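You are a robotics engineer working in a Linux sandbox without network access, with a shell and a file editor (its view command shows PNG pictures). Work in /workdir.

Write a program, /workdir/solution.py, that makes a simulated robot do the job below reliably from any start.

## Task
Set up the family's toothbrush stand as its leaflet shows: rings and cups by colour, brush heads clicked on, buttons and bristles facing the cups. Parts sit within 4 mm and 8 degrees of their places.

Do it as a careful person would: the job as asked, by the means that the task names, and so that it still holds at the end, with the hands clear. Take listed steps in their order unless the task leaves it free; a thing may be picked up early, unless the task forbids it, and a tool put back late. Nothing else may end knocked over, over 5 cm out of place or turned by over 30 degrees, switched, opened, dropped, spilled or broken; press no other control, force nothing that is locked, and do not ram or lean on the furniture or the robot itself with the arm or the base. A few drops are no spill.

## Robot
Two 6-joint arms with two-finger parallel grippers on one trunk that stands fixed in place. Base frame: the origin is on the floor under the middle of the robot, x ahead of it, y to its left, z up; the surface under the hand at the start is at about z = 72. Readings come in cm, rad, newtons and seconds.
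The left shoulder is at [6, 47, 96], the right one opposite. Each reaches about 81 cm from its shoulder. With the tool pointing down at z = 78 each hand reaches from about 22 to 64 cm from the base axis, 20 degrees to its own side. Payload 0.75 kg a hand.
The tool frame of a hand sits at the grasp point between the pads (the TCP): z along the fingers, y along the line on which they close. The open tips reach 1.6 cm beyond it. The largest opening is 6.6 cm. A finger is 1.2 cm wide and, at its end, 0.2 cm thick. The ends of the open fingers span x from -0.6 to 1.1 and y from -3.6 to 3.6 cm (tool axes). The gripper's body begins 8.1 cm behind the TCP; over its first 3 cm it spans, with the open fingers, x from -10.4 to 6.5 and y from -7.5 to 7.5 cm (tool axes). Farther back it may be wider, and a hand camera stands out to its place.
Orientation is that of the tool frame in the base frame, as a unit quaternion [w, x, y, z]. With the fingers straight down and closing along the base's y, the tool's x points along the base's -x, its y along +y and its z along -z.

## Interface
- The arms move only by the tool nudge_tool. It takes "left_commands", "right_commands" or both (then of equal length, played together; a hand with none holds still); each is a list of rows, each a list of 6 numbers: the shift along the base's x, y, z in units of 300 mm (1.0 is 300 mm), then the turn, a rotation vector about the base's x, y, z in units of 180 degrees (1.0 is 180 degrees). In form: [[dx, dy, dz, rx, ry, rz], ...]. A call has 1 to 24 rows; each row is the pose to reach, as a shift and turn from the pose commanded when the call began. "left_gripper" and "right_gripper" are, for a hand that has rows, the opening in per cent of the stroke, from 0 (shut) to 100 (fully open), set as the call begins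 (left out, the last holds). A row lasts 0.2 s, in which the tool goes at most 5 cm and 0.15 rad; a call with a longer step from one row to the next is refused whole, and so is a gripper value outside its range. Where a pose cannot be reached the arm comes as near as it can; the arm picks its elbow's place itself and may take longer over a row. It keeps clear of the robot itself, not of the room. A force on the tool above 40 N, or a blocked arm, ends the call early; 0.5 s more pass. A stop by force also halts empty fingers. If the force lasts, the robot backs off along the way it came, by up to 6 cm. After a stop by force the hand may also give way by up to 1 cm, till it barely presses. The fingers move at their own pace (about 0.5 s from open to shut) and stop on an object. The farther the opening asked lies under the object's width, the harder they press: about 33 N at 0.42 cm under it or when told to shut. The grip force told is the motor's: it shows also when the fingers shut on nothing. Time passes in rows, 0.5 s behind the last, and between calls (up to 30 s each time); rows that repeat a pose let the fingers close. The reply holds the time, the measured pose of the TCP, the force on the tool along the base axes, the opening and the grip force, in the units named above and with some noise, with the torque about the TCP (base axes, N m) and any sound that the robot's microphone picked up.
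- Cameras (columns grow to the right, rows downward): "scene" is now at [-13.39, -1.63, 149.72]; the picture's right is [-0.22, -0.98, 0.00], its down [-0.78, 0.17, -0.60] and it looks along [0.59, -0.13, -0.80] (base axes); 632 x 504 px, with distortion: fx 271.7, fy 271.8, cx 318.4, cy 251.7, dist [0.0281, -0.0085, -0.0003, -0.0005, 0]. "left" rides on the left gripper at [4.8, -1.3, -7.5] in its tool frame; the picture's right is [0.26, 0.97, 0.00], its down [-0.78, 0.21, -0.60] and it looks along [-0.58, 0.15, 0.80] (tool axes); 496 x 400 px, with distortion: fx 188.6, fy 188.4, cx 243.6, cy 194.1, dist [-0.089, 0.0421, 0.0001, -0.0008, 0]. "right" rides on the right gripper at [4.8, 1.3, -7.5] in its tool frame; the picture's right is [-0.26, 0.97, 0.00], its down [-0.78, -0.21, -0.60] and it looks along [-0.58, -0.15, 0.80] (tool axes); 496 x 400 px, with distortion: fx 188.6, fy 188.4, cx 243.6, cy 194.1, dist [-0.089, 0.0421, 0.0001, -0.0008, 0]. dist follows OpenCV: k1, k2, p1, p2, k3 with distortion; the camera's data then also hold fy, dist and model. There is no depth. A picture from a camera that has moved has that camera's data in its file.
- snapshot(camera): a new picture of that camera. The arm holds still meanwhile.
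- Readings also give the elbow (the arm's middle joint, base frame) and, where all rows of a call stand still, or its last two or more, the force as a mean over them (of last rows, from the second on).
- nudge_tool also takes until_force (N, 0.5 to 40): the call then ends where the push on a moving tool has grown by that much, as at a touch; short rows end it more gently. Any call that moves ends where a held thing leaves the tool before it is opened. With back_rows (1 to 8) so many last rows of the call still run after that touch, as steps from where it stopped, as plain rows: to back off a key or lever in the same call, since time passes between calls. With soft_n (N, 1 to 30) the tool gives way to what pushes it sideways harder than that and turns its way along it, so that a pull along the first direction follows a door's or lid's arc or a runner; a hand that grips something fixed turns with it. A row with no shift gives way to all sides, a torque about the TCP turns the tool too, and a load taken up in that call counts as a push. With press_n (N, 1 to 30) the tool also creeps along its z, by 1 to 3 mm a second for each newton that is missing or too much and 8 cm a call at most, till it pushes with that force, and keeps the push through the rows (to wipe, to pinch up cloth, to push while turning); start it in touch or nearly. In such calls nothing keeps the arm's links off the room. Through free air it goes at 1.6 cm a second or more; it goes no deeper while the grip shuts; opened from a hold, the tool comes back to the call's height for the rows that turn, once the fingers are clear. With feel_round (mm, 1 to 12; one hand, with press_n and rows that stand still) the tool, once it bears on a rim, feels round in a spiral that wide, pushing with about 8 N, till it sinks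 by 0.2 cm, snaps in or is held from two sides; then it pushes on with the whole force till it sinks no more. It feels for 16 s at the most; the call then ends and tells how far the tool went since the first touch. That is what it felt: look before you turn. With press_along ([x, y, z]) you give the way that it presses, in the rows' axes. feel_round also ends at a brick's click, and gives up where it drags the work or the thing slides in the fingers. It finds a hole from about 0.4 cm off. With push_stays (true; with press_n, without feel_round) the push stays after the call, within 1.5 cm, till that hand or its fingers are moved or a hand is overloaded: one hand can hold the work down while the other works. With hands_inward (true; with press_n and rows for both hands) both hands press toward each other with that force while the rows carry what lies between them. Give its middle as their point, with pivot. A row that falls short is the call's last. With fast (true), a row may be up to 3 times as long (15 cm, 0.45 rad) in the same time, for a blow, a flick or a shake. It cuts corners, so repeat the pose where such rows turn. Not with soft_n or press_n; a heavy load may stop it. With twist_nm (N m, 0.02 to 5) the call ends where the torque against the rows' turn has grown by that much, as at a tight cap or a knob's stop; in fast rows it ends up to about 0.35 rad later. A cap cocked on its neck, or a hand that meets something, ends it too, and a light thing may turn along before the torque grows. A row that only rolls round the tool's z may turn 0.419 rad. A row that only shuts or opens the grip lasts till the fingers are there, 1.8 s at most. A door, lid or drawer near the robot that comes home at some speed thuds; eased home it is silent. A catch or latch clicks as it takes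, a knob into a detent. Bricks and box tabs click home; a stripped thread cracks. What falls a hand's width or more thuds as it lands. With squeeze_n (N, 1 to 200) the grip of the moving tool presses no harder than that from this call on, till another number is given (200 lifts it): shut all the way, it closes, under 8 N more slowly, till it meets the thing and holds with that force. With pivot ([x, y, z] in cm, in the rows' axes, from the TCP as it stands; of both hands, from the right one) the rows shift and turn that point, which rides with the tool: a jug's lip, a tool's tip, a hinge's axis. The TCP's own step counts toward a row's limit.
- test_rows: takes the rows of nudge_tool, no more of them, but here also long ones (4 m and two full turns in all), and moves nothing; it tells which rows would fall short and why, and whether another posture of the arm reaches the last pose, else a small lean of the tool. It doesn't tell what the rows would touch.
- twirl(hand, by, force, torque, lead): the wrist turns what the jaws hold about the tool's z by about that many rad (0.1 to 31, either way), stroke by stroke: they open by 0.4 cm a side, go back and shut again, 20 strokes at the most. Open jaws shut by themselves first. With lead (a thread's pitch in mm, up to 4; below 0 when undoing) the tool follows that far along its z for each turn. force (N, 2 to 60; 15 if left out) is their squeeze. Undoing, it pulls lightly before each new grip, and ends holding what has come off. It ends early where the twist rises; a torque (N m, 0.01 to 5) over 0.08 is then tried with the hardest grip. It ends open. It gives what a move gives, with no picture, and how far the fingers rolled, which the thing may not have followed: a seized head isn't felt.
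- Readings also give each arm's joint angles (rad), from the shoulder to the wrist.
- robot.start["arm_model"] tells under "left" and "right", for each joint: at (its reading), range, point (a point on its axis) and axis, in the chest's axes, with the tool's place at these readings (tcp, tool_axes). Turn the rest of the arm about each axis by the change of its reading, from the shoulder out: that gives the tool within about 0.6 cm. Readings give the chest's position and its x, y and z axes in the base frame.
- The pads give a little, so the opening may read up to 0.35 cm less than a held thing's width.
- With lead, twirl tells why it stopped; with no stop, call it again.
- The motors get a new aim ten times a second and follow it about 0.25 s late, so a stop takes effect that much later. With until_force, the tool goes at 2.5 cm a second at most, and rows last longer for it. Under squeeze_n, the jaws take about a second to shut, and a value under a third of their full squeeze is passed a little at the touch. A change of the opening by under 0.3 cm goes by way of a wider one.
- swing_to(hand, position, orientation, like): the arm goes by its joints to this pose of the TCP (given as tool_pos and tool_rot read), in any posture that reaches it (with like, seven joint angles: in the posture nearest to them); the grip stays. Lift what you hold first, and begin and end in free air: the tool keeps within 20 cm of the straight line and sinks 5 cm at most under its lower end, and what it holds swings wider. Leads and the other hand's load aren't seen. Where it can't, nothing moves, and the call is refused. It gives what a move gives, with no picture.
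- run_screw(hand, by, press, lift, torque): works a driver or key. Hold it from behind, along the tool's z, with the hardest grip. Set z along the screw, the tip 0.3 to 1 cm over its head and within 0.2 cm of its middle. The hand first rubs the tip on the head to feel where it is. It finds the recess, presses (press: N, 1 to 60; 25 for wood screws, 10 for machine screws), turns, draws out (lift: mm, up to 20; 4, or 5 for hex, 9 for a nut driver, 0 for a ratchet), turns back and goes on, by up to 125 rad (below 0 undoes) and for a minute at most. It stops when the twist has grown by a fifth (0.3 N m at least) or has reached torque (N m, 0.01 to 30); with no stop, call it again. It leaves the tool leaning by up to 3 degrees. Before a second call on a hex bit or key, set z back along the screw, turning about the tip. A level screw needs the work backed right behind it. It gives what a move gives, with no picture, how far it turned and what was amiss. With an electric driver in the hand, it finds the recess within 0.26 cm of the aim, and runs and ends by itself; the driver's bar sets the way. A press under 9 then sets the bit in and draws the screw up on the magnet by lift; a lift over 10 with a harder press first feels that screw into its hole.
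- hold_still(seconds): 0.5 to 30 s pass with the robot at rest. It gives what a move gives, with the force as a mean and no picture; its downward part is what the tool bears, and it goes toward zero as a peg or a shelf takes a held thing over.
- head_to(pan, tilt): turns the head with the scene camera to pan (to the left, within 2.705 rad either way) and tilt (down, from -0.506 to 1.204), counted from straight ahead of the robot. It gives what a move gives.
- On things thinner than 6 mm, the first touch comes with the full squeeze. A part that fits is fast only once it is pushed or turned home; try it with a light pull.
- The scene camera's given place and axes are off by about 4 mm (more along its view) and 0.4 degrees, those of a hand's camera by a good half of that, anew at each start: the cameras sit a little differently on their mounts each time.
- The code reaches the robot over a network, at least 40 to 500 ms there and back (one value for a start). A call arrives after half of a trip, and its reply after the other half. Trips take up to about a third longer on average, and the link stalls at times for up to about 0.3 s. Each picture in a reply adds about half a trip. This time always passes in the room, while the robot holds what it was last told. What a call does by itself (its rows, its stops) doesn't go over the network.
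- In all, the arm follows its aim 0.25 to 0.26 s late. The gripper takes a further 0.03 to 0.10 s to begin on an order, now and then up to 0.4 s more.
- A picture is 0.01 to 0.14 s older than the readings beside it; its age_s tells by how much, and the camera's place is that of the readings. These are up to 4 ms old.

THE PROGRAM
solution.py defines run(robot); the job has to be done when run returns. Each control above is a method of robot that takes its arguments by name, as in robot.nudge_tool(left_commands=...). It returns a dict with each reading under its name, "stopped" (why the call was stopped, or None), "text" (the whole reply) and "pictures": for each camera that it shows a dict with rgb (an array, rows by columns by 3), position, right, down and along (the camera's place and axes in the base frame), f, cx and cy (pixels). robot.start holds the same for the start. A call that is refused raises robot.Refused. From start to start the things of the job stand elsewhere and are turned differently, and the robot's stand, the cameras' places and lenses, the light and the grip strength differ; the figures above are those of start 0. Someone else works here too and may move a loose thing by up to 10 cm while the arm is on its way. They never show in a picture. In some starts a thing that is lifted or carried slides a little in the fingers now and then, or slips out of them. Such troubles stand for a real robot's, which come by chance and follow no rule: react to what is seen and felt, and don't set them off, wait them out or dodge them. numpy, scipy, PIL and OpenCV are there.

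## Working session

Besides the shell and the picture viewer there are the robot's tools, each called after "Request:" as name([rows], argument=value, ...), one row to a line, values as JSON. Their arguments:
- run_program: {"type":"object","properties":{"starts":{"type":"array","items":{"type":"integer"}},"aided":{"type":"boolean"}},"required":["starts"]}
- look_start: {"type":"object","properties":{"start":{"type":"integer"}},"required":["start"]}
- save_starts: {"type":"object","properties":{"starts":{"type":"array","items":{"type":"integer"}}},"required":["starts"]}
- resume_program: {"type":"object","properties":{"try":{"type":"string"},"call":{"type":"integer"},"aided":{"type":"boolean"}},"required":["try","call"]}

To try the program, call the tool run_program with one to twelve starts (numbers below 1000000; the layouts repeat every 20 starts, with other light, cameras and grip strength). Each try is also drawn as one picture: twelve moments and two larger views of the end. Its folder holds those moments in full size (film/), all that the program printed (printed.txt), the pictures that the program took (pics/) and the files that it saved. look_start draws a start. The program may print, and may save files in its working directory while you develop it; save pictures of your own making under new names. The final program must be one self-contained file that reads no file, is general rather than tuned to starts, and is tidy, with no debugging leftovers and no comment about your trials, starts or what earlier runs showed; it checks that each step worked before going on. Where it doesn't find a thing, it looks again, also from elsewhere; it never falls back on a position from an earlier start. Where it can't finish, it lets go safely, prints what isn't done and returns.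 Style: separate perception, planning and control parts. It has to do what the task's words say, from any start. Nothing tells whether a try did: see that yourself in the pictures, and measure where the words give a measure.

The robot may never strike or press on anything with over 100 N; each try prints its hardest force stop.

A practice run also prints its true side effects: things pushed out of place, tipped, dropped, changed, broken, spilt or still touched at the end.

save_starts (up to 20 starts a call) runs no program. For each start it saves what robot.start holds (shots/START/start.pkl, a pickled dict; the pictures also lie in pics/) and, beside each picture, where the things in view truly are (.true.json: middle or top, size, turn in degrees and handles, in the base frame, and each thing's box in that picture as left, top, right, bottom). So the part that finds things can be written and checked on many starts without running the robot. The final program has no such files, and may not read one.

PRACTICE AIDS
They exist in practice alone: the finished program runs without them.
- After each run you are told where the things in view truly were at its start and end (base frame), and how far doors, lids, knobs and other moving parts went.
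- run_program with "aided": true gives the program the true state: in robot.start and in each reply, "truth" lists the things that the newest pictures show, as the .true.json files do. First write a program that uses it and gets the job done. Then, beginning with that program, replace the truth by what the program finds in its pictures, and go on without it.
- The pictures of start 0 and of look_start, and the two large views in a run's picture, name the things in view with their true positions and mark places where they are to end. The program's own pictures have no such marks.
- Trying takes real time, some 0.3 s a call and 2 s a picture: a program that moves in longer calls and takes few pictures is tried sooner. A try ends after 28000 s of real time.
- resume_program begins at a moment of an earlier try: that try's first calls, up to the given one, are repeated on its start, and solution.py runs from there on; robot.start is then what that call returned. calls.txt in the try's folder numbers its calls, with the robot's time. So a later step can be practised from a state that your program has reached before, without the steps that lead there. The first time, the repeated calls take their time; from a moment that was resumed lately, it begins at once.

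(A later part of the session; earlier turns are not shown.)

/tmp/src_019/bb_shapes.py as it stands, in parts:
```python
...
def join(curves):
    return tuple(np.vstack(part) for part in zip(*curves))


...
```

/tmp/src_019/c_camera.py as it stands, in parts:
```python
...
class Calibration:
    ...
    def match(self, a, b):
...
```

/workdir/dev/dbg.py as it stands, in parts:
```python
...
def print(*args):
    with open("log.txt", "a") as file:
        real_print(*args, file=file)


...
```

```bash
cd /workdir; cat src/e_find.py; cat dev/lib.py dev/dbg.py
```

```text
# ======================================================================================
# Perception: finding the stand and the parts
# ======================================================================================

def balance_colours(views):
    """Sets each eye's gain so that the tray's grey mat looks the same to all."""
    middle = np.array([(x, y, 72.5) for x in range(32, 52) for y in range(-18, 19)], float)
    for eye in {view.eye for view in views}:
        rgb = np.vstack([sample(v.rgb, v.project(middle[v.sees(middle)])) for v in views if v.eye is eye]).astype(float)
        grey = rgb[(rgb[:, 0] < 1.08 * rgb[:, 2]) & (np.ptp(rgb, axis=1) < 0.25 * rgb[:, 1]) & (rgb[:, 1] > 55)]
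        if len(grey) > 50:
            darker = grey[grey[:, 1] < 1.25 * np.percentile(grey[:, 1], 35)]
            eye.gain = np.array([108, 113, 118]) / darker[:, 1].mean() / np.median(darker / darker[:, 1:2], axis=0)


def resting(shape, turn):
    """The pose in which a shape, turned about so, rests on the level z = 0 with its middle over the origin."""
    across = np.cross(UP, turn[:, 2])
    turns = [rotation(across * pitch) @ turn for pitch in rad(np.arange(-8, 9))]
    turn = min(turns, key=lambda t: t[2] @ shape.middle - (shape.cloud @ t[2]).min())
    return make_pose(np.r_[-turn[:2] @ shape.middle, -(shape.cloud @ turn[2]).min()], turn)


def contrast(within, round_about):
    return within / within.sum() - round_about / round_about.sum()


class Votes:
    """For each cell of a grid over the table, the share of the views that see each tint there."""

    CELL = 0.45

    def __init__(self, views, floor, layers):
        """floor gives the height of the lowest layer at the grid's points."""
        x, y = np.meshgrid(np.arange(18, 82, self.CELL), np.arange(-58, 54, self.CELL), indexing="ij")
        self.base = np.stack([x, y, 0 * x], -1)
        self.base[..., 2] = floor(self.base)
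        self.cells = self.base + UP * self.CELL * np.arange(layers)[:, None, None, None]
        counts = np.zeros((len(TINTS),) + self.cells.shape[:3], np.uint8)
        for view in views:
            tints = np.array([view.tints_at(layer) for layer in self.cells])
            for index, count in enumerate(counts):
                count += tints == index
        self.seen = len(views) - counts[0]
        self.shares = {name: count / (self.seen + np.float32(0.7)) for name, count in zip(TINTS, counts)}

    def match(self, tint, kernel):
        return sum(cv2.filter2D(layer, -1, weights, borderType=cv2.BORDER_CONSTANT)
                   for layer, weights in zip(self.shares[tint], kernel) if weights.any())

    def offsets(self, reach, layers):
        steps = np.arange(-int(reach / self.CELL), int(reach / self.CELL) + 1) * self.CELL
        z, x, y = np.meshgrid(np.arange(layers) * self.CELL, steps, steps, indexing="ij")
        return np.stack([x, y, z], -1)

    def candidates(self, shape, tint, poses, count):
        """The best places for a shape that is of the tint within and of other tints round about."""
        scores = []
        for pose in poses:
            local = apply(inverse(pose), self.offsets(shape.extent + 1.5, len(self.cells)) + UP * self.CELL)
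            distance = shape.distance(local)
            within = (distance < 0.02) & (local[..., 2] > shape.plain[0]) & (local[..., 2] < shape.plain[1])
            round_about = (distance > 0.45) & (distance < 1.2)
            if shape is RING and pose[2, 2] > 0.9:
                within &= distance > -0.6
                round_about[2:] = False
            scores.append(self.match(tint, contrast(within, round_about)))
        best, which = np.max(scores, axis=0), np.argmax(scores, axis=0)
        peaks = np.argwhere(best >= cv2.dilate(best, np.ones((7, 7))))
        peaks = sorted(map(tuple, peaks), key=lambda cell: -best[cell])[:count]
        return [(best[cell], shifted(poses[which[cell]], self.base[cell] - UP * self.CELL)) for cell in peaks]

    def forget(self, part):
        near = np.linalg.norm(self.base[..., :2] - part.middle[:2], axis=-1) < part.shape.extent + 1
        cells = np.zeros(self.seen.shape, bool)
        cells[:, near] = part.distance(self.cells[:, near]) < 0.6
        self.shares[part.colour][cells] = 0

    def clutter(self, world):
        """Points on what else stands about: holders on the tray, cloths beside it and the leaflet behind it."""
        inside, local = world.inside_tray(self.base), apply(inverse(world.stand), self.base)
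        holders = (self.shares["wood"][1] > 0.5) & (inside > 1.2) & ~world.on_stand(self.base, 1.0)
        cloths = (sum(self.shares[tint][2] for tint in COLOURS) > 0.72) & (inside < -1)
        leaflet = (self.shares["pale"][1] > 0.7) & (inside < -2) & (local[..., 0] > 5) & (np.abs(local[..., 1]) < 20)
        for part in world.known():
            cloths &= part.distance(self.cells[2]) > 2
            leaflet &= part.distance(self.cells[1]) > 1.5
        leaflet = cv2.morphologyEx(leaflet.astype(np.uint8), cv2.MORPH_OPEN, np.ones((1, 9))) > 0
        leaflet &= ~np.roll(leaflet, 1, axis=0)
        lean = UP + 0.2 * world.stand[:3, 0]
        points = np.vstack([self.cells[1][holders], self.cells[5][cloths]] + [self.base[leaflet] + lean * z for z in range(22)])
        return points[np.unique(np.floor(points / 0.9), axis=0, return_index=True)[1]]


def find_stand(world, views):
    """Finds the stand by its rows of coloured labels and socket rims, and then the tray's outline."""
    votes = Votes(views, lambda points: 71.0, 15)
    x, y, _ = np.moveaxis(votes.offsets(3.5, 1)[0], -1, 0)
    label, rim, marks = np.maximum(np.abs(x) - 0.6, np.abs(y) - 2.2), np.abs(np.hypot(x, y) - 1.77) - 0.2, []
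    for colour, place in zip(COLOURS, STAND.PLACES):
        for edge, ahead, lift in ((label, STAND.LABELS, 0), (rim, 0, 2)):
            kernel = contrast(edge < 0, (edge > 0.4) & (edge < 1))
            answer = [cv2.filter2D(layer, -1, kernel) for layer in votes.shares[colour][lift:lift + 13]]
            marks.append((np.array([ahead, place, 0]), np.sqrt(np.maximum(answer, 0))))
    best = (0, None)
    for yaw in rad(np.arange(-36, 37, 2)):
        score = np.mean([np.roll(answer, np.rint(-rotation(UP * yaw) @ spot / votes.CELL).astype(int)[:2], axis=(1, 2))
                         for spot, answer in marks], axis=0)
        cell = np.unravel_index(score.argmax(), score.shape)
        if score[cell] > best[0]:
            best = score[cell], upright(votes.cells[cell] - UP * STAND.DECK, yaw)
    fit = Fit(STAND, best[1], views, freedom(0.3, (0, 0, 0.025))) if best[0] > 0.2 else None
    print("stand", best[0], fit and fit.support)  #DBG
    if not fit or fit.support < 0.3:
        raise Trouble("the stand wasn't found")
    world.stand = fit.pose
    votes = Votes(views, lambda points: world.stand[2, 3] + STAND.TRAY, 1)
    mat = (votes.shares["mat"][0] > 0.3) | world.on_stand(votes.base)
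    mat = cv2.morphologyEx(mat.astype(np.uint8), cv2.MORPH_OPEN, np.ones((5, 5)))
    _, regions, sizes, _ = cv2.connectedComponentsWithStats(mat)
    local = apply(inverse(world.stand), votes.base[regions == 1 + sizes[1:, cv2.CC_STAT_AREA].argmax()])
    low, high = np.percentile(local, [0.3, 99.7], axis=0)
    world.tray, world.tray_size = world.stand @ make_pose((low + high) / 2), (high - low)[:2] / 2 + 0.9


def best_views(views, pose, shape, screens, count=7):
    points = apply(pose, shape.cloud[::max(1, len(shape.cloud) // 20)])
    worth = [v.sees(points, screens).mean() * v.focal / np.linalg.norm(v.position - points.mean(axis=0)) for v in views]
    return [views[i] for i in np.argsort(worth)[::-1][:count] if worth[i] > 0]


def screens_near(world, pose, *but):
    return [world] + [p for p in world.known(*but) if np.linalg.norm((p.middle - pose[:3, 3])[:2]) < 16]


def find_front(fit, shape, views, screens, slides=(0,)):
    """Turns a fit to the shape's mark, if the views show it; it may also slide along its axis."""
    if shape.mark and fit.count:
        views = [fit.aligned(view) for view in views]
        turned, fit.mark = max((turn_to_mark(shape, fit.pose @ make_pose(UP * slide), views, screens) for slide in slides),
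                               key=lambda answer: answer[1])
        if fit.mark > 0.3:
            fit.pose = turned
    return fit


def perches(world, shape, pose):
    """Other poses that a part found about at pose may have: at the tray's edge, a ring may lean on it or lie beside it."""
    middle = apply(pose, shape.middle)
    if shape is RING and abs(world.inside_tray(middle)) < 2:
        local = apply(inverse(world.tray), middle)
        axis = np.argmax(np.abs(local[:2]) - world.tray_size)
        hinge = np.cross(UP, world.tray[:3, axis]) * np.sign(local[axis])
        for level, lean in ((STAND.TRAY, 0), (STAND.TABLE, 0), (STAND.TABLE, rad(27)), (STAND.TABLE, rad(42))):
            height = world.stand[2, 3] + level + shape.radius * np.sin(lean) + shape.middle[2] * np.cos(lean)
            yield make_pose((*middle[:2], height), rotation(hinge * lean)) @ make_pose(-shape.middle)


def play_of(world, part, pose, doubt, front):
    """The freedom of a part that rests about at pose."""
    shape = part.shape
    level = lean_of(pose) < 0.06 and (part.seated or not world.on_stand(pose[:3, 3], shape.radius))
    if shape is RING:
        level &= abs(world.inside_tray(pose[:3, 3])) > 1.5
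        return freedom((doubt, doubt, 0.06 if level else 0.5 * doubt), np.array([1, 1, 0]) * (0.01 if level else 0.4 * doubt), pose[:3, :3])
    if level:
        return freedom((doubt, doubt, 0.06), (0.008, 0.008, 0.8 * doubt * (shape is TUBE and front)))
    return freedom(doubt, 0.3 * doubt * np.array([1, 1, 2 * (shape is TUBE and front)]), pose[:3, :3])


def locate(world, part, pose, views, doubt=0.3, front=True):
    """Fits a part that rests about at pose."""
    shape, screens = part.shape, screens_near(world, pose, part)
    views = best_views(views, pose, shape, screens)
    fits = [Fit(shape, start, views, play_of(world, part, start, doubt, front), screens=screens)
            for start in (pose, *perches(world, shape, pose))]
    fit = max(fits, key=lambda fit: fit.support + 0.03 * (fit is fits[0] and part.pose is pose))
    return find_front(fit, shape, views, screens) if front else fit


def locate_held(world, part, tool, views):
    """Fits a part between the fingers, where it may have slid along the pads or swung about their axis."""
    columns = freedom((0.35, 0.08, 0.35), (0.012, 0.12 if len(views) > 1 else 0.04, 0.012), tool[:3, :3])
    if part.shape is TUBE and len(views) > 1:
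        columns = np.c_[columns, np.r_[0, 0, 0, 0.1 * part.pose[:3, 2]]]
    return patient_fit(part.shape, part.pose, views, columns, pivot=apply(tool, (0.3, 0, 0.6)),
                       screens=screens_near(world, part.pose, part))


def locate_goal(world, part, views):
    """Where the part's place is by these views, and the views aligned on what bears it."""
    handle, goal = world.bearer(part), world.goal(part)
    if handle:
        fit = Fit(HANDLE, handle.pose, views, freedom(0.25, (0.008, 0.008, 0)), screens=screens_near(world, goal, handle))
    else:
        fit = Fit(STAND, world.stand, views, freedom(0.25, (0, 0, 0.006)), pivot=goal[:3, 3], screens=screens_near(world, goal))
    print("   goal fit %.2f n %d spread %.2f" % (fit.support, fit.count, fit.spread), (world.goal(part, bearer=fit.pose) - goal)[:3, 3].round(2), [s.round(2) for s in fit.slips.values()])  #DBG
    if fit.support < 0.25:
        return goal, views
    return world.goal(part, bearer=fit.pose), [fit.aligned(view) for view in views]


def locate_seated(world, part, views):
    """Fits a part that should sit in its place; its pose is told as it lies to what bears it."""
    goal, views = locate_goal(world, part, [view.moved(np.zeros(3), 0.2) for view in views])
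    screens = screens_near(world, goal, part)
    lean = {RING: 0.1, HEAD: 0.015 if part.clicked else 0.05}.get(part.shape, 0.02)
    columns = freedom(0.2, (lean, lean, 0.1 * (part.shape is TUBE)))
    fit = patient_fit(part.shape, upright(goal[:3, 3], yaw_of(part.pose)), views, columns, screens=screens)
    find_front(fit, part.shape, views, screens, np.linspace(-0.45, 0.45, 7) if part.shape is HEAD else (0,))
    fit.pose = shifted(fit.pose, (world.goal(part) - goal)[:3, 3])
    return fit


def presence(world, part, view):
    """The share of a part's outline that a view shows in the part's tint; None if the view can't tell."""
    shape = part.shape
    cloud = shape.cloud[(shape.cloud[:, 2] >= shape.plain[0]) & (shape.cloud[:, 2] <= min(shape.plain[1], SHOULDER))]
    points = apply(part.pose, cloud[::max(1, len(cloud) // 60)])
    seen = view.sees(points, [world] + world.known(part))
    if seen.mean() < 0.6 or np.linalg.norm(view.position - part.middle) > view.focal * shape.radius / (6 if view.eye.chain else 1.8):
        return None
    tinted = cv2.dilate((view.tints == TINTS.index(part.colour)).astype(np.uint8), np.ones((3, 3)))
    return sample(tinted, view.project(points[seen]), cv2.INTER_NEAREST).mean()


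def gone(world, parts, views):
    """Those of the parts that these views should show and don't."""
    shares = {part: [share for view in views if (share := presence(world, part, view)) is not None] for part in parts}
    if any(s and min(s) < 0.5 for s in shares.values()): print("   presence", " ".join("%s%s:%s" % (p.shape.kind[:2], p.colour[0].upper() * (p.colour != "pale"), "/".join("%.0f" % (x * 10) for x in s)) for p, s in shares.items() if s and min(s) < 0.5))  #DBG
    return [part for part, seen in shares.items() if seen and max(seen) < 0.25]


def standing_poses(shape):
    return [upright((0, 0, 0), rad(yaw)) for yaw in (range(0, 180, 20) if shape is TUBE else [0])]


def lying_poses(shape):
    return [resting(shape, rotation(UP * rad(yaw)) @ rotation([0, np.pi / 2, 0])) for yaw in range(0, 360, 15)]


def apart(world, part, pose):
    """Whether no other part is known to be where this one would be."""
    return all(other.distance(apply(pose, part.shape.middle)) > 0 for other in world.known(part) if other is not world.bearer(part))


def weigh(world, part, score, pose, views):
    """How likely a part is about at a pose for which the colours give this score, and its fitted pose."""
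    if score < 0.15:
        return 0, None
    fit = locate(world, part, pose, views)
    print("  cand", part, "%.2f sup %.2f mark %.2f n %d lean %.0f" % (score, fit.support, fit.mark, fit.count, np.degrees(lean_of(fit.pose))), fit.pose[:3, 3].round(1))  #DBG
    if fit.support < 0.3 or not apart(world, part, fit.pose):
        return 0, None
    return fit.merit + score / 2 - 0.2 * world.on_stand(pose[:3, 3]), fit.pose


def find_standing(world, part, votes, views):
    """The pose of a part that plainly stands on the tray or the table, or None."""
    options = votes.candidates(part.shape, part.colour, standing_poses(part.shape), 6)
    fits = (weigh(world, part, score, pose, views) for score, pose in options if not world.on_stand(pose[:3, 3]))
    return next((pose for likelihood, pose in fits if likelihood > 0.65), None)


def find_anyhow(world, part, votes, views):
    """The likeliest pose of a part that may stand, lie or have dropped into its place, or None."""
    options = (votes.candidates(part.shape, part.colour, standing_poses(part.shape), 4)
               + votes.candidates(part.shape, part.colour, lying_poses(part.shape), 10))
    if world.has_place(part.shape, part.place):
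        options.append((0.55, world.goal(part)))
    likelihood, pose = max((weigh(world, part, *option, views) for option in options), key=lambda fit: fit[0])
    return pose if likelihood > 0.52 else None


def find_parts(world, views):
    """Finds each loose part anew where it was or else anywhere, and notes what else is about."""
    for part in world.known():
        if not part.seated:
            fit = locate(world, part, part.pose, views)
            part.pose, part.faint = (fit.pose, part.faint) if fit.merit > 0.42 else (None, False)
    votes = Votes(views, lambda points: world.ground(points) + Votes.CELL, 34)
    for part in world.known():
        votes.forget(part)
    for find, shape in itertools.product((find_standing, find_anyhow), (CUP, TUBE, HANDLE, HEAD, RING)):
        for part in world.parts:
            if part.shape is shape and part.pose is None:
                part.pose = find(world, part, votes, views)
                if part.pose is not None:
                    votes.forget(part)
    world.clutter = votes.clutter(world)
import glob,pickle,sys,time
sys.path.insert(0,'/workdir/dev')
for _f in sorted(glob.glob('/workdir/src/*.py')): exec(compile(open(_f).read(),_f,'exec'))
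from mo import montage
DEBUG={}
np.set_printoptions(precision=3,suppress=True,linewidth=170)
def setup(st):
    chest=make_pose(st['chest position'],np.array(st['chest axes']).T)
    chains={s:Chain(st['arm_model'][s],chest) for s in SIDES}
    eyes={s:Eye(st['pictures'][s],chains[s],chains[s].forward(np.array(st['arm_model'][s]['at'])[Chain.JOINTS])) for s in SIDES}
    eyes['scene']=Eye(st['pictures']['scene'])
    return chains,eyes
def old_views(path,eyes=None):
    L=pickle.load(open(path+'/log.pkl','rb'));V=[]
    for k,s,p,R,r in L:
        if k=='start':
            st=r;last=r;off=p
            if eyes is None: chains,eyes=setup(st)
        if k=='go':last=r
        if k=='snap':
            v=View(r['pictures'][s],eyes[s],None if s=='scene' else np.array(last[s+'_joint angles'])[Chain.JOINTS],last.get(s+'_opening'));v.side=s;V.append(v)
    for s in SIDES:
        W=[v for v in V if v.side==s]
        m=np.percentile([v.rgb.max(2) for v in W],70,axis=0)<85
        for v in W:v.blocked=m
    return st,off,eyes,V
def ortho(v,c,w,h,ppc=60,normal=None):
    """picture resampled on the vertical plane through c facing the camera; returns BGR with cm ticks"""
    c=np.array(c,float);d=v.position-c;d[2]=0;d=unit(d) if normal is None else np.array(normal,float);s=np.cross(UP,d)
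    xs=(np.arange(int(w*ppc))-w*ppc/2)/ppc;zs=-(np.arange(int(h*ppc))-h*ppc/2)/ppc
    P=c+xs[None,:,None]*s+zs[:,None,None]*UP
    uv=v.project(P).astype(np.float32);im=cv2.remap(v.rgb[...,::-1].copy(),uv[...,0],uv[...,1],cv2.INTER_CUBIC)
    for z in np.arange(np.ceil((c[2]-h/2)*2),(c[2]+h/2)*2)/2:
        y=int(round((c[2]+h/2-z)*ppc));cv2.line(im,(0,y),(12,y),(0,0,255))
        if z==int(z):cv2.putText(im,'%d'%z,(14,y+4),0,.4,(0,0,255))
    for x in np.arange(-int(w),int(w)+1)/2:
        u=int(round((x+w/2)*ppc));cv2.line(im,(u,im.shape[0]-(16 if x==0 else 8)),(u,im.shape[0]),(0,0,255))
    return im
def plan(v,c,w,h,ppc=30):
    c=np.array(c,float);ys=-(np.arange(int(w*ppc))-w*ppc/2)/ppc;xs=-(np.arange(int(h*ppc))-h*ppc/2)/ppc
    P=c+ys[None,:,None]*np.array([0,1,0])+xs[:,None,None]*np.array([1,0,0])
    uv=v.project(P).astype(np.float32);im=cv2.remap(v.rgb[...,::-1].copy(),uv[...,0],uv[...,1],cv2.INTER_CUBIC)
    k=1 if w<20 else 2 if w<50 else 5
    for x in np.arange(np.ceil((c[0]-h/2)/k),(c[0]+h/2)/k)*k:
        y=int(round((c[0]+h/2-x)*ppc));cv2.line(im,(0,y),(12,y),(0,0,255));cv2.putText(im,'%d'%x,(14,y+4),0,.4,(0,0,255))
    for x in np.arange(np.ceil((c[1]-w/2)/k),(c[1]+w/2)/k)*k:
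        u=int(round((c[1]+w/2-x)*ppc));cv2.line(im,(u,0),(u,10),(0,0,255));cv2.putText(im,'%d'%x,(u-6,22),0,.4,(0,0,255))
    return im
import json
def truth(n):
    f=glob.glob(f'/workdir/shots/{n%20}/pics/*scene*.true.json')[0]
    return json.load(open(f))['things']
def shape_of(name):
    return HANDLE if 'handle' in name else RING if 'ring' in name else CUP if 'cup' in name else TUBE if 'tube' in name else HEAD
def true_pose(t):
    s=shape_of(t['name']);return upright(np.array(t['centre'])-s.middle,rad(t['yaw']-90))
def overlay(v,items,centre=None,half=None,size=300,margin=1.25):
    """items: (shape,pose); crop around the first"""
    pts=[]
    for s,p in items:
        P,_=s.edges(apply(inverse(p),v.position));pts.append(v.project(apply(p,P)))
    if centre is None:
        q=np.clip(pts[0],0,[v.rgb.shape[1],v.rgb.shape[0]]);centre=(q.min(0)+q.max(0))/2;half=max(10,(q.max(0)-q.min(0)).max()/2*margin)
    k=size/2/half
    M=np.array([[k,0,size/2-k*centre[0]],[0,k,size/2-k*centre[1]]])
    im=cv2.warpAffine(v.rgb[...,::-1].copy(),M,(size,size),flags=cv2.INTER_CUBIC)
    for j,P in enumerate(pts):
        for u in P@M[:,:2].T+M[:,2]:
            if np.abs(u).max()<5000: cv2.circle(im,tuple(np.rint(u*16).astype(int)),12,[(0,0,255),(0,255,0),(255,0,255)][j%3],-1,cv2.LINE_AA,4)
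    return im
def plot(series,out,W=1500,H=170):
    ims=[]
    for name,ys in series:
        im=np.full((H,W,3),255,np.uint8);lo=min(y.min() for y in ys);hi=max(y.max() for y in ys)
        for y,c in zip(ys,[(0,0,255),(255,0,0),(0,160,0),(0,0,0)]):
            P=np.c_[np.linspace(5,W-5,len(y)),H-5-(y-lo)/(hi-lo)*(H-10)].astype(np.int32);cv2.polylines(im,[P],False,c,1,cv2.LINE_AA)
            for p in P:cv2.circle(im,tuple(p),2,c,-1)
        cv2.putText(im,'%s %.1f..%.1f'%(name,lo,hi),(5,15),0,.5,(0,0,0));im[-1]=0;ims.append(im)
    cv2.imwrite(out,np.vstack(ims))
def load(path):
    L=pickle.load(open(path+'/log.pkl','rb'))
    for name,args,r in L:
        if isinstance(r,dict) and 'pictures' in r:
            r['pictures']={k:Lazy(p) for k,p in r['pictures'].items()}
    return L
class Lazy(dict):
    def __getitem__(s,k):
        v=dict.__getitem__(s,k);return cv2.imdecode(v,1) if k=='rgb' else v
def new_views(path,upto=None):
    L=load(path);st=L[0][2];chains,eyes=setup(st);V=[];last=st
    for name,args,r in L[1:upto]:
        if not isinstance(r,dict):continue
        if name=='snapshot':
            s=args['camera']
            v=View(r['pictures'][s],eyes[s],None if s=='scene' else np.array(last[s+'_joint angles'])[Chain.JOINTS],last.get(s+'_opening'));v.side=s;V.append(v)
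        else:last=r
    return st,eyes,V
def calibrated(path,upto=None):
    L=load(path);st=L[0][2];arms={s:Arm(s,st) for s in SIDES};head=Eye(st['pictures']['scene']);V=[]
    for name,args,r in L[1:upto]:
        if not isinstance(r,dict):continue
        if name=='snapshot':
            s=args['camera'];p=r['pictures'][s]
            v=View(p,head) if s=='scene' else View(p,arms[s].eye,arms[s].reading,arms[s].opening);v.side=s;V.append(v)
        else:
            for a in arms.values():a.read(r)
    import os
    eyes=[arms['left'].eye,arms['right'].eye,head]
    if os.path.exists(path+'/cal.npy'):
        e=np.load(path+'/cal.npy')
        for eye,x in zip(eyes,np.split(e,[15,30])):eye.correct(x)
        for v in V:v.update()
    else:
        c=Calibration(eyes)
        for v in V[:19]:c.add(v)
        c.solve();np.save(path+'/cal.npy',np.concatenate([e.errors for e in eyes]))
        for v in V:v.update()
    return st,arms,V
def compare(w,n):
    out=[]
    for t in truth(n):
        c=np.array(t['centre']);sh=shape_of(t['name'])
        P=[p for p in w.known() if p.shape is sh and (p.colour=='pale' or p.colour in t['name'])]
        if not P:out.append('%s MISSING'%t['name']);continue
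        def mid(p):
            q=p.cloud;return (q.min(0)+q.max(0))/2 if sh is HEAD else p.middle
        p=min(P,key=lambda p:np.linalg.norm(mid(p)-c));e=(mid(p)-c)*10
        yaw=np.degrees(wrap(yaw_of(p.pose)-rad(t['yaw']-90)))
        if sh is TUBE:yaw=(yaw+90)%180-90
        out.append('%s%s(%.0f %.0f %.0f%s%s)'%(sh.kind[:2],p.colour[0].upper() if p.colour!='pale' else '',*e,' y%.0f'%yaw if sh in(HANDLE,HEAD,TUBE) else '',' L%.0f'%np.degrees(lean_of(p.pose)) if lean_of(p.pose)>.05 else ''))
    return ' '.join(out)
def top_map(w,k=6):
    im=np.full((70*k,115*k,3),255,np.uint8);f=lambda P:np.c_[(56-P[:,1])*k,(85-P[:,0])*k].astype(int)
    cv2.polylines(im,[f(apply(w.tray,np.array([[1,1,0],[1,-1,0],[-1,-1,0],[-1,1,0]])*np.r_[w.tray_size,0]))],True,(0,0,0))
    C=w.clutter[np.argsort(w.clutter[:,2])]
    for u,z in zip(f(C),C[:,2]):cv2.circle(im,tuple(u),2,tuple(map(int,cv2.applyColorMap(np.uint8([[np.clip((z-72)*11,0,255)]]),cv2.COLORMAP_JET)[0,0])),-1)
    for u in f(apply(w.stand,STAND.creases[0])):im[u[1],u[0]]=0
    for p in w.known():
        for u in f(p.cloud):cv2.circle(im,tuple(u),1,dict(blue=(255,0,0),pink=(200,100,255),green=(0,170,0),yellow=(0,200,220),orange=(0,120,255),pale=(120,120,120))[p.colour],-1)
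    return im
def replay(path,k=0):
    """log, arms with the calibration of dump k, world of dump k"""
    L=load(path);st=L[0][2];arms={s:Arm(s,st) for s in SIDES};head=Eye(st['pictures']['scene'])
    D=pickle.load(open(path+'/dumps.pkl','rb'));d=D[k]
    for eye,(e,g) in zip([arms['left'].eye,arms['right'].eye,head],d['eyes']):eye.correct(e);eye.gain=g
    w=World();w.stand,w.tray,w.tray_size,w.clutter=d['stand'],d['tray'],d['tray_size'],d['clutter']
    for p,(pose,place,seated) in zip(w.parts,d['parts']):p.pose,p.place,p.seated=pose,place,seated
    for a,b in zip(arms.values(),d['bias']):a.bias=b
    return L,arms,head,w
def at(L,arms,i):
    while not isinstance(L[i][2],dict) or 'left_joint angles' not in L[i][2]: i-=1
    for a in arms.values():a.read(L[i][2])
def view_at(L,arms,head,i):
    s=L[i][1]['camera'];p=L[i][2]['pictures'][s];at(L,arms,i)
    return View(p,head) if s=='scene' else View(p,arms[s].eye,arms[s].reading,arms[s].opening)
SHAPES=dict(handle=HANDLE,ring=RING,head=HEAD,tube=TUBE,cup=CUP)
def _shape(k):return SHAPES[k]
Shape.__reduce__=lambda s:(_shape,(s.kind,))


DEBUG = {}
real_print = print


def print(*args):
    with open("log.txt", "a") as file:
        real_print(*args, file=file)


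def angles(T):
    return 'h%.0f t%.0f%s' % (np.degrees(np.arctan2(-T[0, 1], T[1, 1])), np.degrees(np.arccos(-T[2, 2])), 'F' if T[2, 0] > .05 else '')


def dump(job, tag):
    import pickle
    w = job.world
    DEBUG.setdefault("dumps", []).append(dict(tag=tag, call=len(DEBUG["recorder"].log), stand=w.stand, tray=w.tray, tray_size=w.tray_size, clutter=w.clutter,
        parts=[(p.pose, p.place, p.seated) for p in w.parts], clicked=[p.clicked for p in w.parts], eyes=[(e.errors, e.gain) for e in [a.eye for a in job.rig.arms] + [job.rig.head]], bias=[a.bias for a in job.rig.arms]))
    pickle.dump(DEBUG["dumps"], open("dumps.pkl", "wb"))


def setback(job):
    DEBUG["setbacks"] = DEBUG.get("setbacks", 0) + 1
    print("   at", DEBUG["t"], len(DEBUG["recorder"].log))
    if DEBUG["setbacks"] > 8 or DEBUG["t"] > 2600:
        raise RuntimeError("dev cap")
```

```bash
cd /workdir; for s in 0 2 4 5 8 11 14 19; do echo "== $s"; grep -A1 -n "^Setback" runs/019_start$s/log.txt | grep -v '^--' | paste - - | sed 's/Setback: //; s/\t[0-9]*- */ /' | cut -c1-130; done
```

```text
== 0
189:the green ring wasn't gripped. at 704.6 368
== 2
== 4
135:the handle doesn't go into its place. at 360.8 224
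471:the head isn't where it was. at 1606.7 910
486:the arm was stopped: out of reach. at 1736.4 971
501:the arm was stopped: out of reach. at 1867.9 1032
504:the arm was stopped: out of reach. at 1870.7 1034
519:the arm was stopped: out of reach. at 2004.7 1094
568:the orange tube isn't seen where it was put. at 2298.2 1223
711:the head has moved. at 2962.7 1555
== 5
219:the pink ring wasn't gripped. at 689.7 407
321:the head isn't where it was. at 1252.9 695
== 8
154:the handle doesn't go into its place. at 484.8 252
375:the head isn't seen in its place. at 1435.7 714
452:the head isn't seen where it was. at 1736.9 856
495:a head isn't found. at 1810.8 897
538:a head isn't found. at 1906.8 935
581:a head isn't found. at 2002.6 973
624:a head isn't found. at 2098.9 1011
667:no grasp is found for the head. at 2194.8 1049
710:a head isn't found. at 2290.4 1087
== 11
165:the yellow ring wasn't gripped. at 750.1 398
171:the yellow ring wasn't gripped. at 862.8 455
177:the yellow ring wasn't gripped. at 970.5 511
183:the yellow ring wasn't gripped. at 1074.6 566
633:the handle can't be gripped in its place. at 3129.6 1571
== 14
171:the blue ring wasn't gripped. at 698.3 355
179:the blue ring wasn't gripped. at 807.0 410
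337:no grasp is found for the orange tube. at 1499.1 756
339:no grasp is found for the orange tube. at 1573.4 796
341:no grasp is found for the orange tube. at 1640.8 834
343:no grasp is found for the orange tube. at 1709.8 872
345:no grasp is found for the orange tube. at 1778.0 910
347:no grasp is found for the orange tube. at 1846.3 948
349:no grasp is found for the orange tube. at 1915.5 986
== 19
191:the yellow ring doesn't go into its place. at 1093.6 483
297:the head isn't seen in its place. at 1586.1 698
376:no grasp is found for the head. at 1968.8 852
378:no grasp is found for the head. at 2061.9 892
380:no grasp is found for the head. at 2150.6 930
382:no grasp is found for the head. at 2239.7 968
384:no grasp is found for the head. at 2330.3 1006
386:no grasp is found for the head. at 2420.9 1044
388:no grasp is found for the head. at 2509.1 1082
```

```bash
cd /workdir; sed -n 82,136p runs/019_start4/log.txt | cut -c1-150
```

```text
   again [ 4.7 -3.4 19.6] [-6.1  4.5 10.7]
   goal fit 0.39 n 695 spread 0.03 [-0.04 -0.03  0.1 ] [array([-0., -0.,  0.]), array([-0.04, -0.  ,  0.06])]
   held 0.38 n 274 spread 0.02 [-0.   -0.01  0.16] [ 0.1 -0.4 -0.1] 2.46
   hover aside 0.17 above -0.54 lean 0.3 turn 0.1 292.1 168
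   goal fit 0.40 n 699 spread 0.03 [-0.05 -0.03  0.09] [array([-0., -0.,  0.]), array([-0.03, -0.  ,  0.05])]
   held 0.39 n 267 spread 0.02 [-0.   -0.   -0.01] [-0.1 -0.2  0. ] 2.46
   hover aside 0.15 above -0.23 lean 0.3 turn -0.0 294.8 171
   glide 0.75 [0.8 0.  7.8] [-7.2  3.7  0.2]
   glide 0.5 [1.4 0.6 2.1] [-5.3  1.8  1.2]
   glide 0.25 [2.9 1.5 2.3] [-2.9  1.3  1.1]
   glide 0 [ 3.1 -3.6  1. ] [-2.8  1.9  5.7]
   again [ 4.5 -5.4 18.7] [-5.1  3.2  9.2]
   goal fit 0.39 n 711 spread 0.04 [-0.08 -0.05  0.1 ] [array([-0., -0.,  0.]), array([-0.01,  0.02,  0.05])]
   held 0.42 n 281 spread 0.02 [ 0.48  0.07 -0.4 ] [-0.2  7.1  0.2] 2.46
   hover aside 0.59 above -0.02 lean 7.0 turn 0.2 305.1 180
   goal fit 0.37 n 798 spread 0.03 [-0.06 -0.03  0.15] [array([-0., -0.,  0.]), array([-0.03,  0.01,  0.03])]
   held 0.40 n 266 spread 0.02 [-0.06 -0.03 -0.03] [-0.1 -1.3  0.1] 2.46
   hover aside 0.37 above 0.16 lean 1.8 turn 0.0 309.8 183
   goal fit 0.37 n 788 spread 0.03 [-0.07 -0.06  0.13] [array([-0., -0.,  0.]), array([-0.01,  0.01,  0.03])]
   held 0.41 n 270 spread 0.02 [ 0.05  0.02 -0.12] [ 0.2  2.2 -0.1] 2.46
   hover aside 0.31 above 0.23 lean 2.3 turn 0.2 312.8 186
   goal fit 0.37 n 806 spread 0.03 [-0.05 -0.04  0.15] [array([-0., -0.,  0.]), array([-0.04,  0.02,  0.02])]
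   held 0.40 n 266 spread 0.02 [-0.06 -0.01  0.13] [-0.2 -2.4  0.2] 2.46
   hover aside 0.47 above 0.13 lean 2.8 turn 0.0 316.1 189
   glide 0.75 [0.4 1.8 5.5] [-6.8  4.   0.1]
   glide 0.5 [ 1.7  1.2 -1. ] [-5.9  3.3  0.8]
   glide 0.25 [ 2.1 -1.5  2. ] [-4.8  3.   0.5]
   glide 0 [ 4.8 -2.6  1.4] [-1.1  0.8  5.2]
   again [ 6.1 -3.8 18.5] [-2.2  3.7  8.2]
   goal fit 0.37 n 755 spread 0.03 [-0.06 -0.03  0.1 ] [array([-0., -0.,  0.]), array([-0.02,  0.02,  0.04])]
   held 0.40 n 276 spread 0.02 [ 0.02  0.01 -0.01] [-0.1  0.5  0.1] 2.46
   hover aside 0.16 above -0.32 lean 0.6 turn 0.2 329.0 199
   glide 0.75 [0.2 0.7 1.4] [ 4.9 -2.1 -3.3]
   glide 0.5 [1.3 1.5 4.4] [-0.5  0.2 -1.3]
   glide 0.25 [ 3.  -0.2  7.7] [-1.6  0.7  1.2]
   glide 0 [ 4.4 -3.7  1.6] [-0.1  0.9  4.9]
   again [ 5.4 -4.6 19. ] [-3.1  2.8  8.8]
   goal fit 0.36 n 770 spread 0.03 [-0.06 -0.04  0.07] [array([-0., -0.,  0.]), array([ 0.09,  0.01, -0.05])]
   held 0.39 n 275 spread 0.02 [ 0.03  0.02 -0.01] [-0.3 -0.6  0.2] 2.46
   hover aside 0.07 above -0.13 lean 0.6 turn 0.2 339.6 208
   glide 0.75 [-0.9  2.2  3.5] [-4.5  2.6 -0.7]
   glide 0.5 [3.  1.9 5.4] [-6.3  3.5  1.1]
   glide 0.25 [ 3.7 -1.8  5.1] [-1.5  1.   1.1]
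   glide 0 [ 4.6 -3.2  1.7] [-2.9  2.3  7.2]
   again [ 5.8 -4.1 19.1] [-4.2  3.5  9.4]
   goal fit 0.38 n 778 spread 0.03 [-0.06 -0.05  0.11] [array([-0., -0.,  0.]), array([-0.02,  0.03,  0.03])]
   held 0.39 n 268 spread 0.02 [-0.02 -0.    0.03] [ 0.2  0.2 -0.1] 2.47
   hover aside 0.24 above 0.03 lean 0.0 turn -0.2 350.4 217
   glide 0.75 [1.3 2.9 4.5] [ 0.8  0.2 -0.9]
   glide 0.5 [1.9 0.4 6.2] [-2.2  1.9  2. ]
   glide 0.25 [ 1.2 -1.3  0.5] [-0.9  1.   1.6]
   glide 0 [ 3.2 -2.   1.4] [-2.7  2.1  6.9]
   again [ 4.7 -3.2 18.7] [-3.4  2.3  9. ]
Setback: the handle doesn't go into its place.
   at 360.8 224
```

```bash
cd /workdir; sed -n 60,81p runs/019_start4/log.txt | cut -c1-130 | grep -v "goal fit"; echo; grep -n "^handle" runs/019_start8/log.txt; sed -n 85,154p runs/019_start8/log.txt | grep -E "glide 0 |again|hover" | cut -c1-100
```

```text
   held 0.45 n 271 spread 0.03 [-0.13 -0.15  0.16] [ 0.5 -0.4 -0.5] 2.45
   hover aside 0.20 above 0.07 lean 0.8 turn 0.4 203.3 115
   glide 0.75 [3.2 0.1 6.1] [3.5 3.2 0.9]
   glide 0.5 [ 1.9 -0.5  3.9] [2.2 1.9 1.6]
   glide 0.25 [-0.2  0.9  2. ] [1.6 1.1 0.7]
   glide 0 [-0.8 -0.6 -8.1] [1.2 1.  1.5]
   down [0.2 0.2 1.2] [-2.4 -2.   1.2] 211.0 120
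   seat handle 0.46 mark 0.76 n 592 fronts 2 aside 0.18 above -0.25 lean 0.2 turn 3.0 236.8 135
handle 0 left final 0.7 h-77 t35 h-60 t35 236.8 135
   seen 0.55 n 177 [-0.    0.24  0.12] lean 0.1 258.7 147
   at grasp [ 0.1  0.4 -0.8]
   gripped 2.47 2.54 [-0.8  0.3 -1. ] 150
   held 0.60 n 123 spread 0.06 [ 0.1  -0.18 -0.  ] [ 1.1 -0.1 -0.8] 2.46
   held 0.54 n 125 spread 0.04 [-0.22 -0.04  0.1 ] [ 0.2 -1.3 -0.2] 2.46
   held 0.38 n 268 spread 0.02 [0.05 0.03 0.  ] [-0.2  0.3  0.1] 2.46
   hover aside 0.23 above -0.04 lean 0.2 turn -0.3 282.1 159
   glide 0.75 [1.3 2.4 3.8] [-0.4  1.1  0.4]
   glide 0.5 [1.  0.4 3.7] [-3.5  2.7  0.7]
   glide 0.25 [ 1.1 -1.5  1. ] [-0.5  1.3  1.3]
   glide 0 [ 3.6 -2.5  2.1] [-1.9  1.6  6.8]

34:handle 1 left final 3.9 h12 t35 h-10 t35 64.8 41
50:handle 2 left final 8.3 h-50 t50 h-30 t50 175.6 82
69:handle 0 right staged 8.4 h20 t35 h40 t35 269.4 127
76:handle 0 left final 1.6 h-70 t35 h-50 t35 327.9 151
175:handle 3 right final 3.1 h84 t35 h30 t35 560.9 291
   glide 0 [ 4.8 -1.9  1.4] [-4.9  2.7  4.9]
   again [ 6.5 -3.2 19.2] [-6.   2.7  6.6]
   hover aside 0.38 above -0.60 lean 1.3 turn 0.2 393.3 185
   hover aside 0.21 above -0.25 lean 0.5 turn -0.0 396.7 188
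   glide 0 [ 3.6 -1.7  1.8] [-6.5  3.   9.4]
   again [ 5.3 -2.9 19.7] [-9.4  4.4 12. ]
   hover aside 0.35 above -0.27 lean 2.1 turn 0.1 409.3 197
   hover aside 0.14 above 0.02 lean 0.5 turn 0.5 413.1 200
   glide 0 [ 5.2 -2.5  1.7] [-7.6  3.1  5.3]
   again [ 6.8 -3.4 19.5] [-4.5  1.8  8.7]
   hover aside 0.37 above -0.06 lean 1.5 turn -0.2 425.6 209
   hover aside 0.13 above -0.03 lean 0.4 turn -0.3 429.1 212
   glide 0 [ 3.2 -2.1  2.1] [-1.   1.7  6.5]
   again [ 4.4 -2.9 19.2] [-4.9  2.4 10.9]
   hover aside 0.36 above -0.05 lean 1.6 turn 0.3 441.9 221
   hover aside 0.39 above 0.07 lean 0.1 turn -0.5 445.8 224
   hover aside 0.06 above 0.10 lean 0.4 turn 0.2 449.1 227
   glide 0 [ 3.7 -1.3  1.3] [-2.2  1.8  8. ]
   again [ 4.7 -1.9 18.7] [-5.3  1.9 11.1]
   hover aside 0.38 above -0.26 lean 1.5 turn -0.1 461.8 236
   hover aside 0.36 above 0.16 lean 0.4 turn 0.4 465.6 239
   hover aside 0.47 above 0.08 lean 0.1 turn -0.4 468.9 242
   hover aside 0.22 above 0.07 lean 0.3 turn -0.0 472.3 245
   glide 0 [ 0.3 -3.1 -0.2] [-6.2  3.1  6.7]
   again [ 1.  -3.9 17.4] [-7.3  3.9  8.6]
```

```bash
cd /workdir; cat > dev/t80.py <<'E'
import re,sys,glob
for f in sorted(glob.glob('/workdir/runs/%s_start*/log.txt'%sys.argv[1])):
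    out=[];cur=None
    for l in open(f):
        m=re.match(r'(?:\w+ )?(handle|ring|head|tube|cup) (\d) (left|right) (final|staged) ([\d.]+) (h-?\d+ t\d+F?) (h-?\d+ t\d+F?)',l)
        if m:
            cur=[m[1][:3]+m[2],m[3][0],m[7],[]] if m[4]=='final' else None
            if cur: out.append(cur)
        m=re.match(r'\s+glide 0 \[(.*?)\]',l)
        if m and cur: cur[3].append([float(x) for x in m[1].split()])
        if cur and l.startswith('   down'): cur[3].append('ok')
    print(f.split('/')[-2])
    for c in out:
        if len(c[3])>2: print('  ',*c[:3],' '.join(x if x=='ok' else '(%.0f %.0f)'%tuple(x[:2]) for x in c[3]))
    print('   first-time ok:',sum(len(c[3])==2 and c[3][-1]=='ok' for c in out if c[0][:3]!='rin'),'of',sum(c[0][:3]!='rin' for c in out))
E
python3 dev/t80.py 019
```

```text
019_start0
   han2 r h10 t50 (2 1) (2 2) (4 2) (3 2) (-1 -0) ok
   han0 l h-60 t35 (4 -3) (6 -0) (4 -2) (4 -2) (-1 -1) ok
   tub0 l h-10 t50 (4 -1) (5 -2) (5 0) (6 -2) (-1 -1) ok (-1 0) ok
   first-time ok: 10 of 13
019_start11
   first-time ok: 13 of 13
019_start14
   han2 r h20 t50 (5 3) (1 -0) ok
   first-time ok: 7 of 8
019_start19
   rin3 l h-40 t50 ok ok ok ok ok
   first-time ok: 8 of 8
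019_start2
   han2 r h10 t50 (1 2) (3 3) (5 2) (3 0) (-1 -0) ok
   hea0 l h-70 t35 (-0 -1) (-0 -0) ok
   tub0 l h-10 t50 (3 -2) (3 -1) ok
   first-time ok: 10 of 13
019_start4
   han0 l h-60 t35 (4 -2) (3 -4) (5 -3) (4 -4) (5 -3) (3 -2) (1 -4) ok (3 1) (2 -2) (-2 -0) ok
   han3 r h10 t35 (2 2) (1 2) (-0 1) ok
   tub0 l h-10 t50 (2 -3) (-3 3) ok
   first-time ok: 10 of 17
019_start5
   han0 l h-50 t42 (5 -2) (-3 -6) (5 -1) (6 -3) (2 -3) (0 -1) ok
   han3 r h60 t35 (3 -0) (4 2) (6 2) (5 2) (-3 2) ok
   first-time ok: 11 of 14
019_start8
   han0 l h-50 t35 (5 -2) (4 -2) (5 -2) (3 -2) (4 -1) (0 -3) (0 -3) ok
   han3 r h30 t35 (3 3) (4 -0) (4 2) (-3 -1) ok
   hea0 l h-20 t35 (1 0) ok (1 -1) ok
   hea0 l h10 t42 (1 -1) ok (0 -3) ok
   first-time ok: 4 of 9
```

```bash
cd /workdir; cat src/b_geometry.py | sed -n 60,167p
```

```text
def twist(six):
    return make_pose(six[:3], rotation(six[3:]))


def difference(goal, pose):
    """Shift and turn, in the base's axes, that take pose to goal."""
    return np.r_[goal[:3, 3] - pose[:3, 3], rotation_vector(goal[:3, :3] @ pose[:3, :3].T)]


def between(a, b, share):
    step = difference(b, a) * share
    return make_pose(a[:3, 3] + step[:3], rotation(step[3:]) @ a[:3, :3])


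def yaw_of(pose):
    return np.arctan2(pose[1, 0] - pose[0, 1], pose[0, 0] + pose[1, 1])


def lean_of(pose):
    return np.arccos(np.clip(pose[2, 2], -1, 1))


def hand_turn(heading, tilt, roll=0.0):
    """Tool axes with the fingers tilted from straight down toward a compass heading."""
    return rotation(UP * heading) @ rotation([0, -tilt, 0]) @ np.diag([-1.0, 1.0, -1.0]) @ rotation(UP * roll)


class Chain:
    """Kinematics of one arm: three joints to a spherical wrist."""

    JOINTS = [0, 1, 3, 4, 5, 6]

    def __init__(self, model, chest):
        self.at = np.array(model["at"])[self.JOINTS]
        self.limits = np.array(model["range"])[self.JOINTS]
        self.points = apply(chest, np.array(model["point"])[self.JOINTS])
        self.axes = unit(np.array(model["axis"])[self.JOINTS]) @ chest[:3, :3].T
        axes = Rotation.from_matrix(np.array(model["tool_axes"]).T).as_matrix()
        self.tool = chest @ make_pose(model["tcp"], axes)
        self.tool, self.points, self.axes = self.frames(np.zeros(6))
        self.at = np.zeros(6)

    @property
    def shoulder(self):
        return self.points[1]

    def moved(self, shift):
        chain = copy.copy(self)
        chain.tool, chain.points = shifted(self.tool, shift), self.points + shift
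        return chain

    def frames(self, q):
        """The tool's pose, and a point on and the direction of each joint's axis."""
        turn, shift = np.eye(3), np.zeros(3)
        points, axes = np.empty((6, 3)), np.empty((6, 3))
        for i in range(6):
            points[i], axes[i] = turn @ self.points[i] + shift, turn @ self.axes[i]
            step = rotation(axes[i] * (q[i] - self.at[i]))
            turn, shift = step @ turn, step @ (shift - points[i]) + points[i]
        return make_pose(shift, turn) @ self.tool, points, axes

    def forward(self, q):
        return self.frames(q)[0]

    def jacobian(self, q, point):
        _, points, axes = self.frames(q)
        return np.vstack([np.cross(axes, point - points).T, axes.T])

    def solve(self, poses):
        """Joint angles for tool poses, with the elbow up and the wrist bent down; NaN out of reach."""
        upper, fore = self.points[2] - self.shoulder, self.points[4] - self.points[2]
        a, b, lead = np.linalg.norm(upper), np.linalg.norm(fore), np.arctan2(upper[0], upper[2])
        wrist = poses[..., :3, :] @ (inverse(self.tool) @ np.r_[self.points[4], 1]) - self.shoulder
        span = np.linalg.norm(wrist, axis=-1)
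        span = np.where((span > 12) & (span < a + b - 0.01), span, np.nan)
        heading = np.arctan2(wrist[..., 1], wrist[..., 0])
        bend = np.arccos((span ** 2 - a * a - b * b) / (2 * a * b))
        pitch = np.arccos(wrist[..., 2] / span) - np.arctan2(b * np.sin(bend), a + b * np.cos(bend))
        cos, sin = np.cos(heading)[..., None], np.sin(heading)[..., None]
        x, y = cos * poses[..., 0, :] + sin * poses[..., 1, :], cos * poses[..., 1, :] - sin * poses[..., 0, :]
        cos, sin = np.cos(pitch + bend)[..., None], np.sin(pitch + bend)[..., None]
        x, z = cos * x - sin * poses[..., 2, :], sin * x + cos * poses[..., 2, :]
        q = [heading, pitch - lead, bend + lead, np.arctan2(y[..., 2], x[..., 2]),
             np.arccos(np.clip(z[..., 2], -1, 1)), np.arctan2(z[..., 1], -z[..., 0])]
        return np.stack(q, -1) * np.sign(self.axes.sum(axis=1))

    def strain(self, q):
        """How near joint angles come to a stretched arm, a straight wrist or a limit; infinite if too near."""
        upper = self.points[2] - self.shoulder
        room = np.stack([q[..., 2] - np.arctan2(upper[0], upper[2]) - 0.25, q[..., 4] - 0.2, 2.0 - np.abs(q[..., 3]),
                         (q - self.limits[:, 0]).min(axis=-1) - 0.1, (self.limits[:, 1] - q).min(axis=-1) - 0.1], -1)
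        cost = (np.maximum(1 - room / 0.45, 0) ** 2).sum(axis=-1) * 3 + 0.15 * q[..., 3] ** 2
        return np.where((room > 0).all(axis=-1), cost, np.inf)

    def refine(self, pose, q):
        """The exact joint angles for a pose that lies close to the one of q."""
        for _ in range(8):
            now = self.forward(q)
            error = difference(pose, now)
            if np.abs(error).max() < 1e-5:
                break
            jacobian = self.jacobian(q, now[:3, 3])
            jacobian[3:] *= 20
            error[3:] *= 20
            q = q + np.linalg.solve(jacobian.T @ jacobian + 1e-2 * np.eye(6), jacobian.T @ error)
        return q
```

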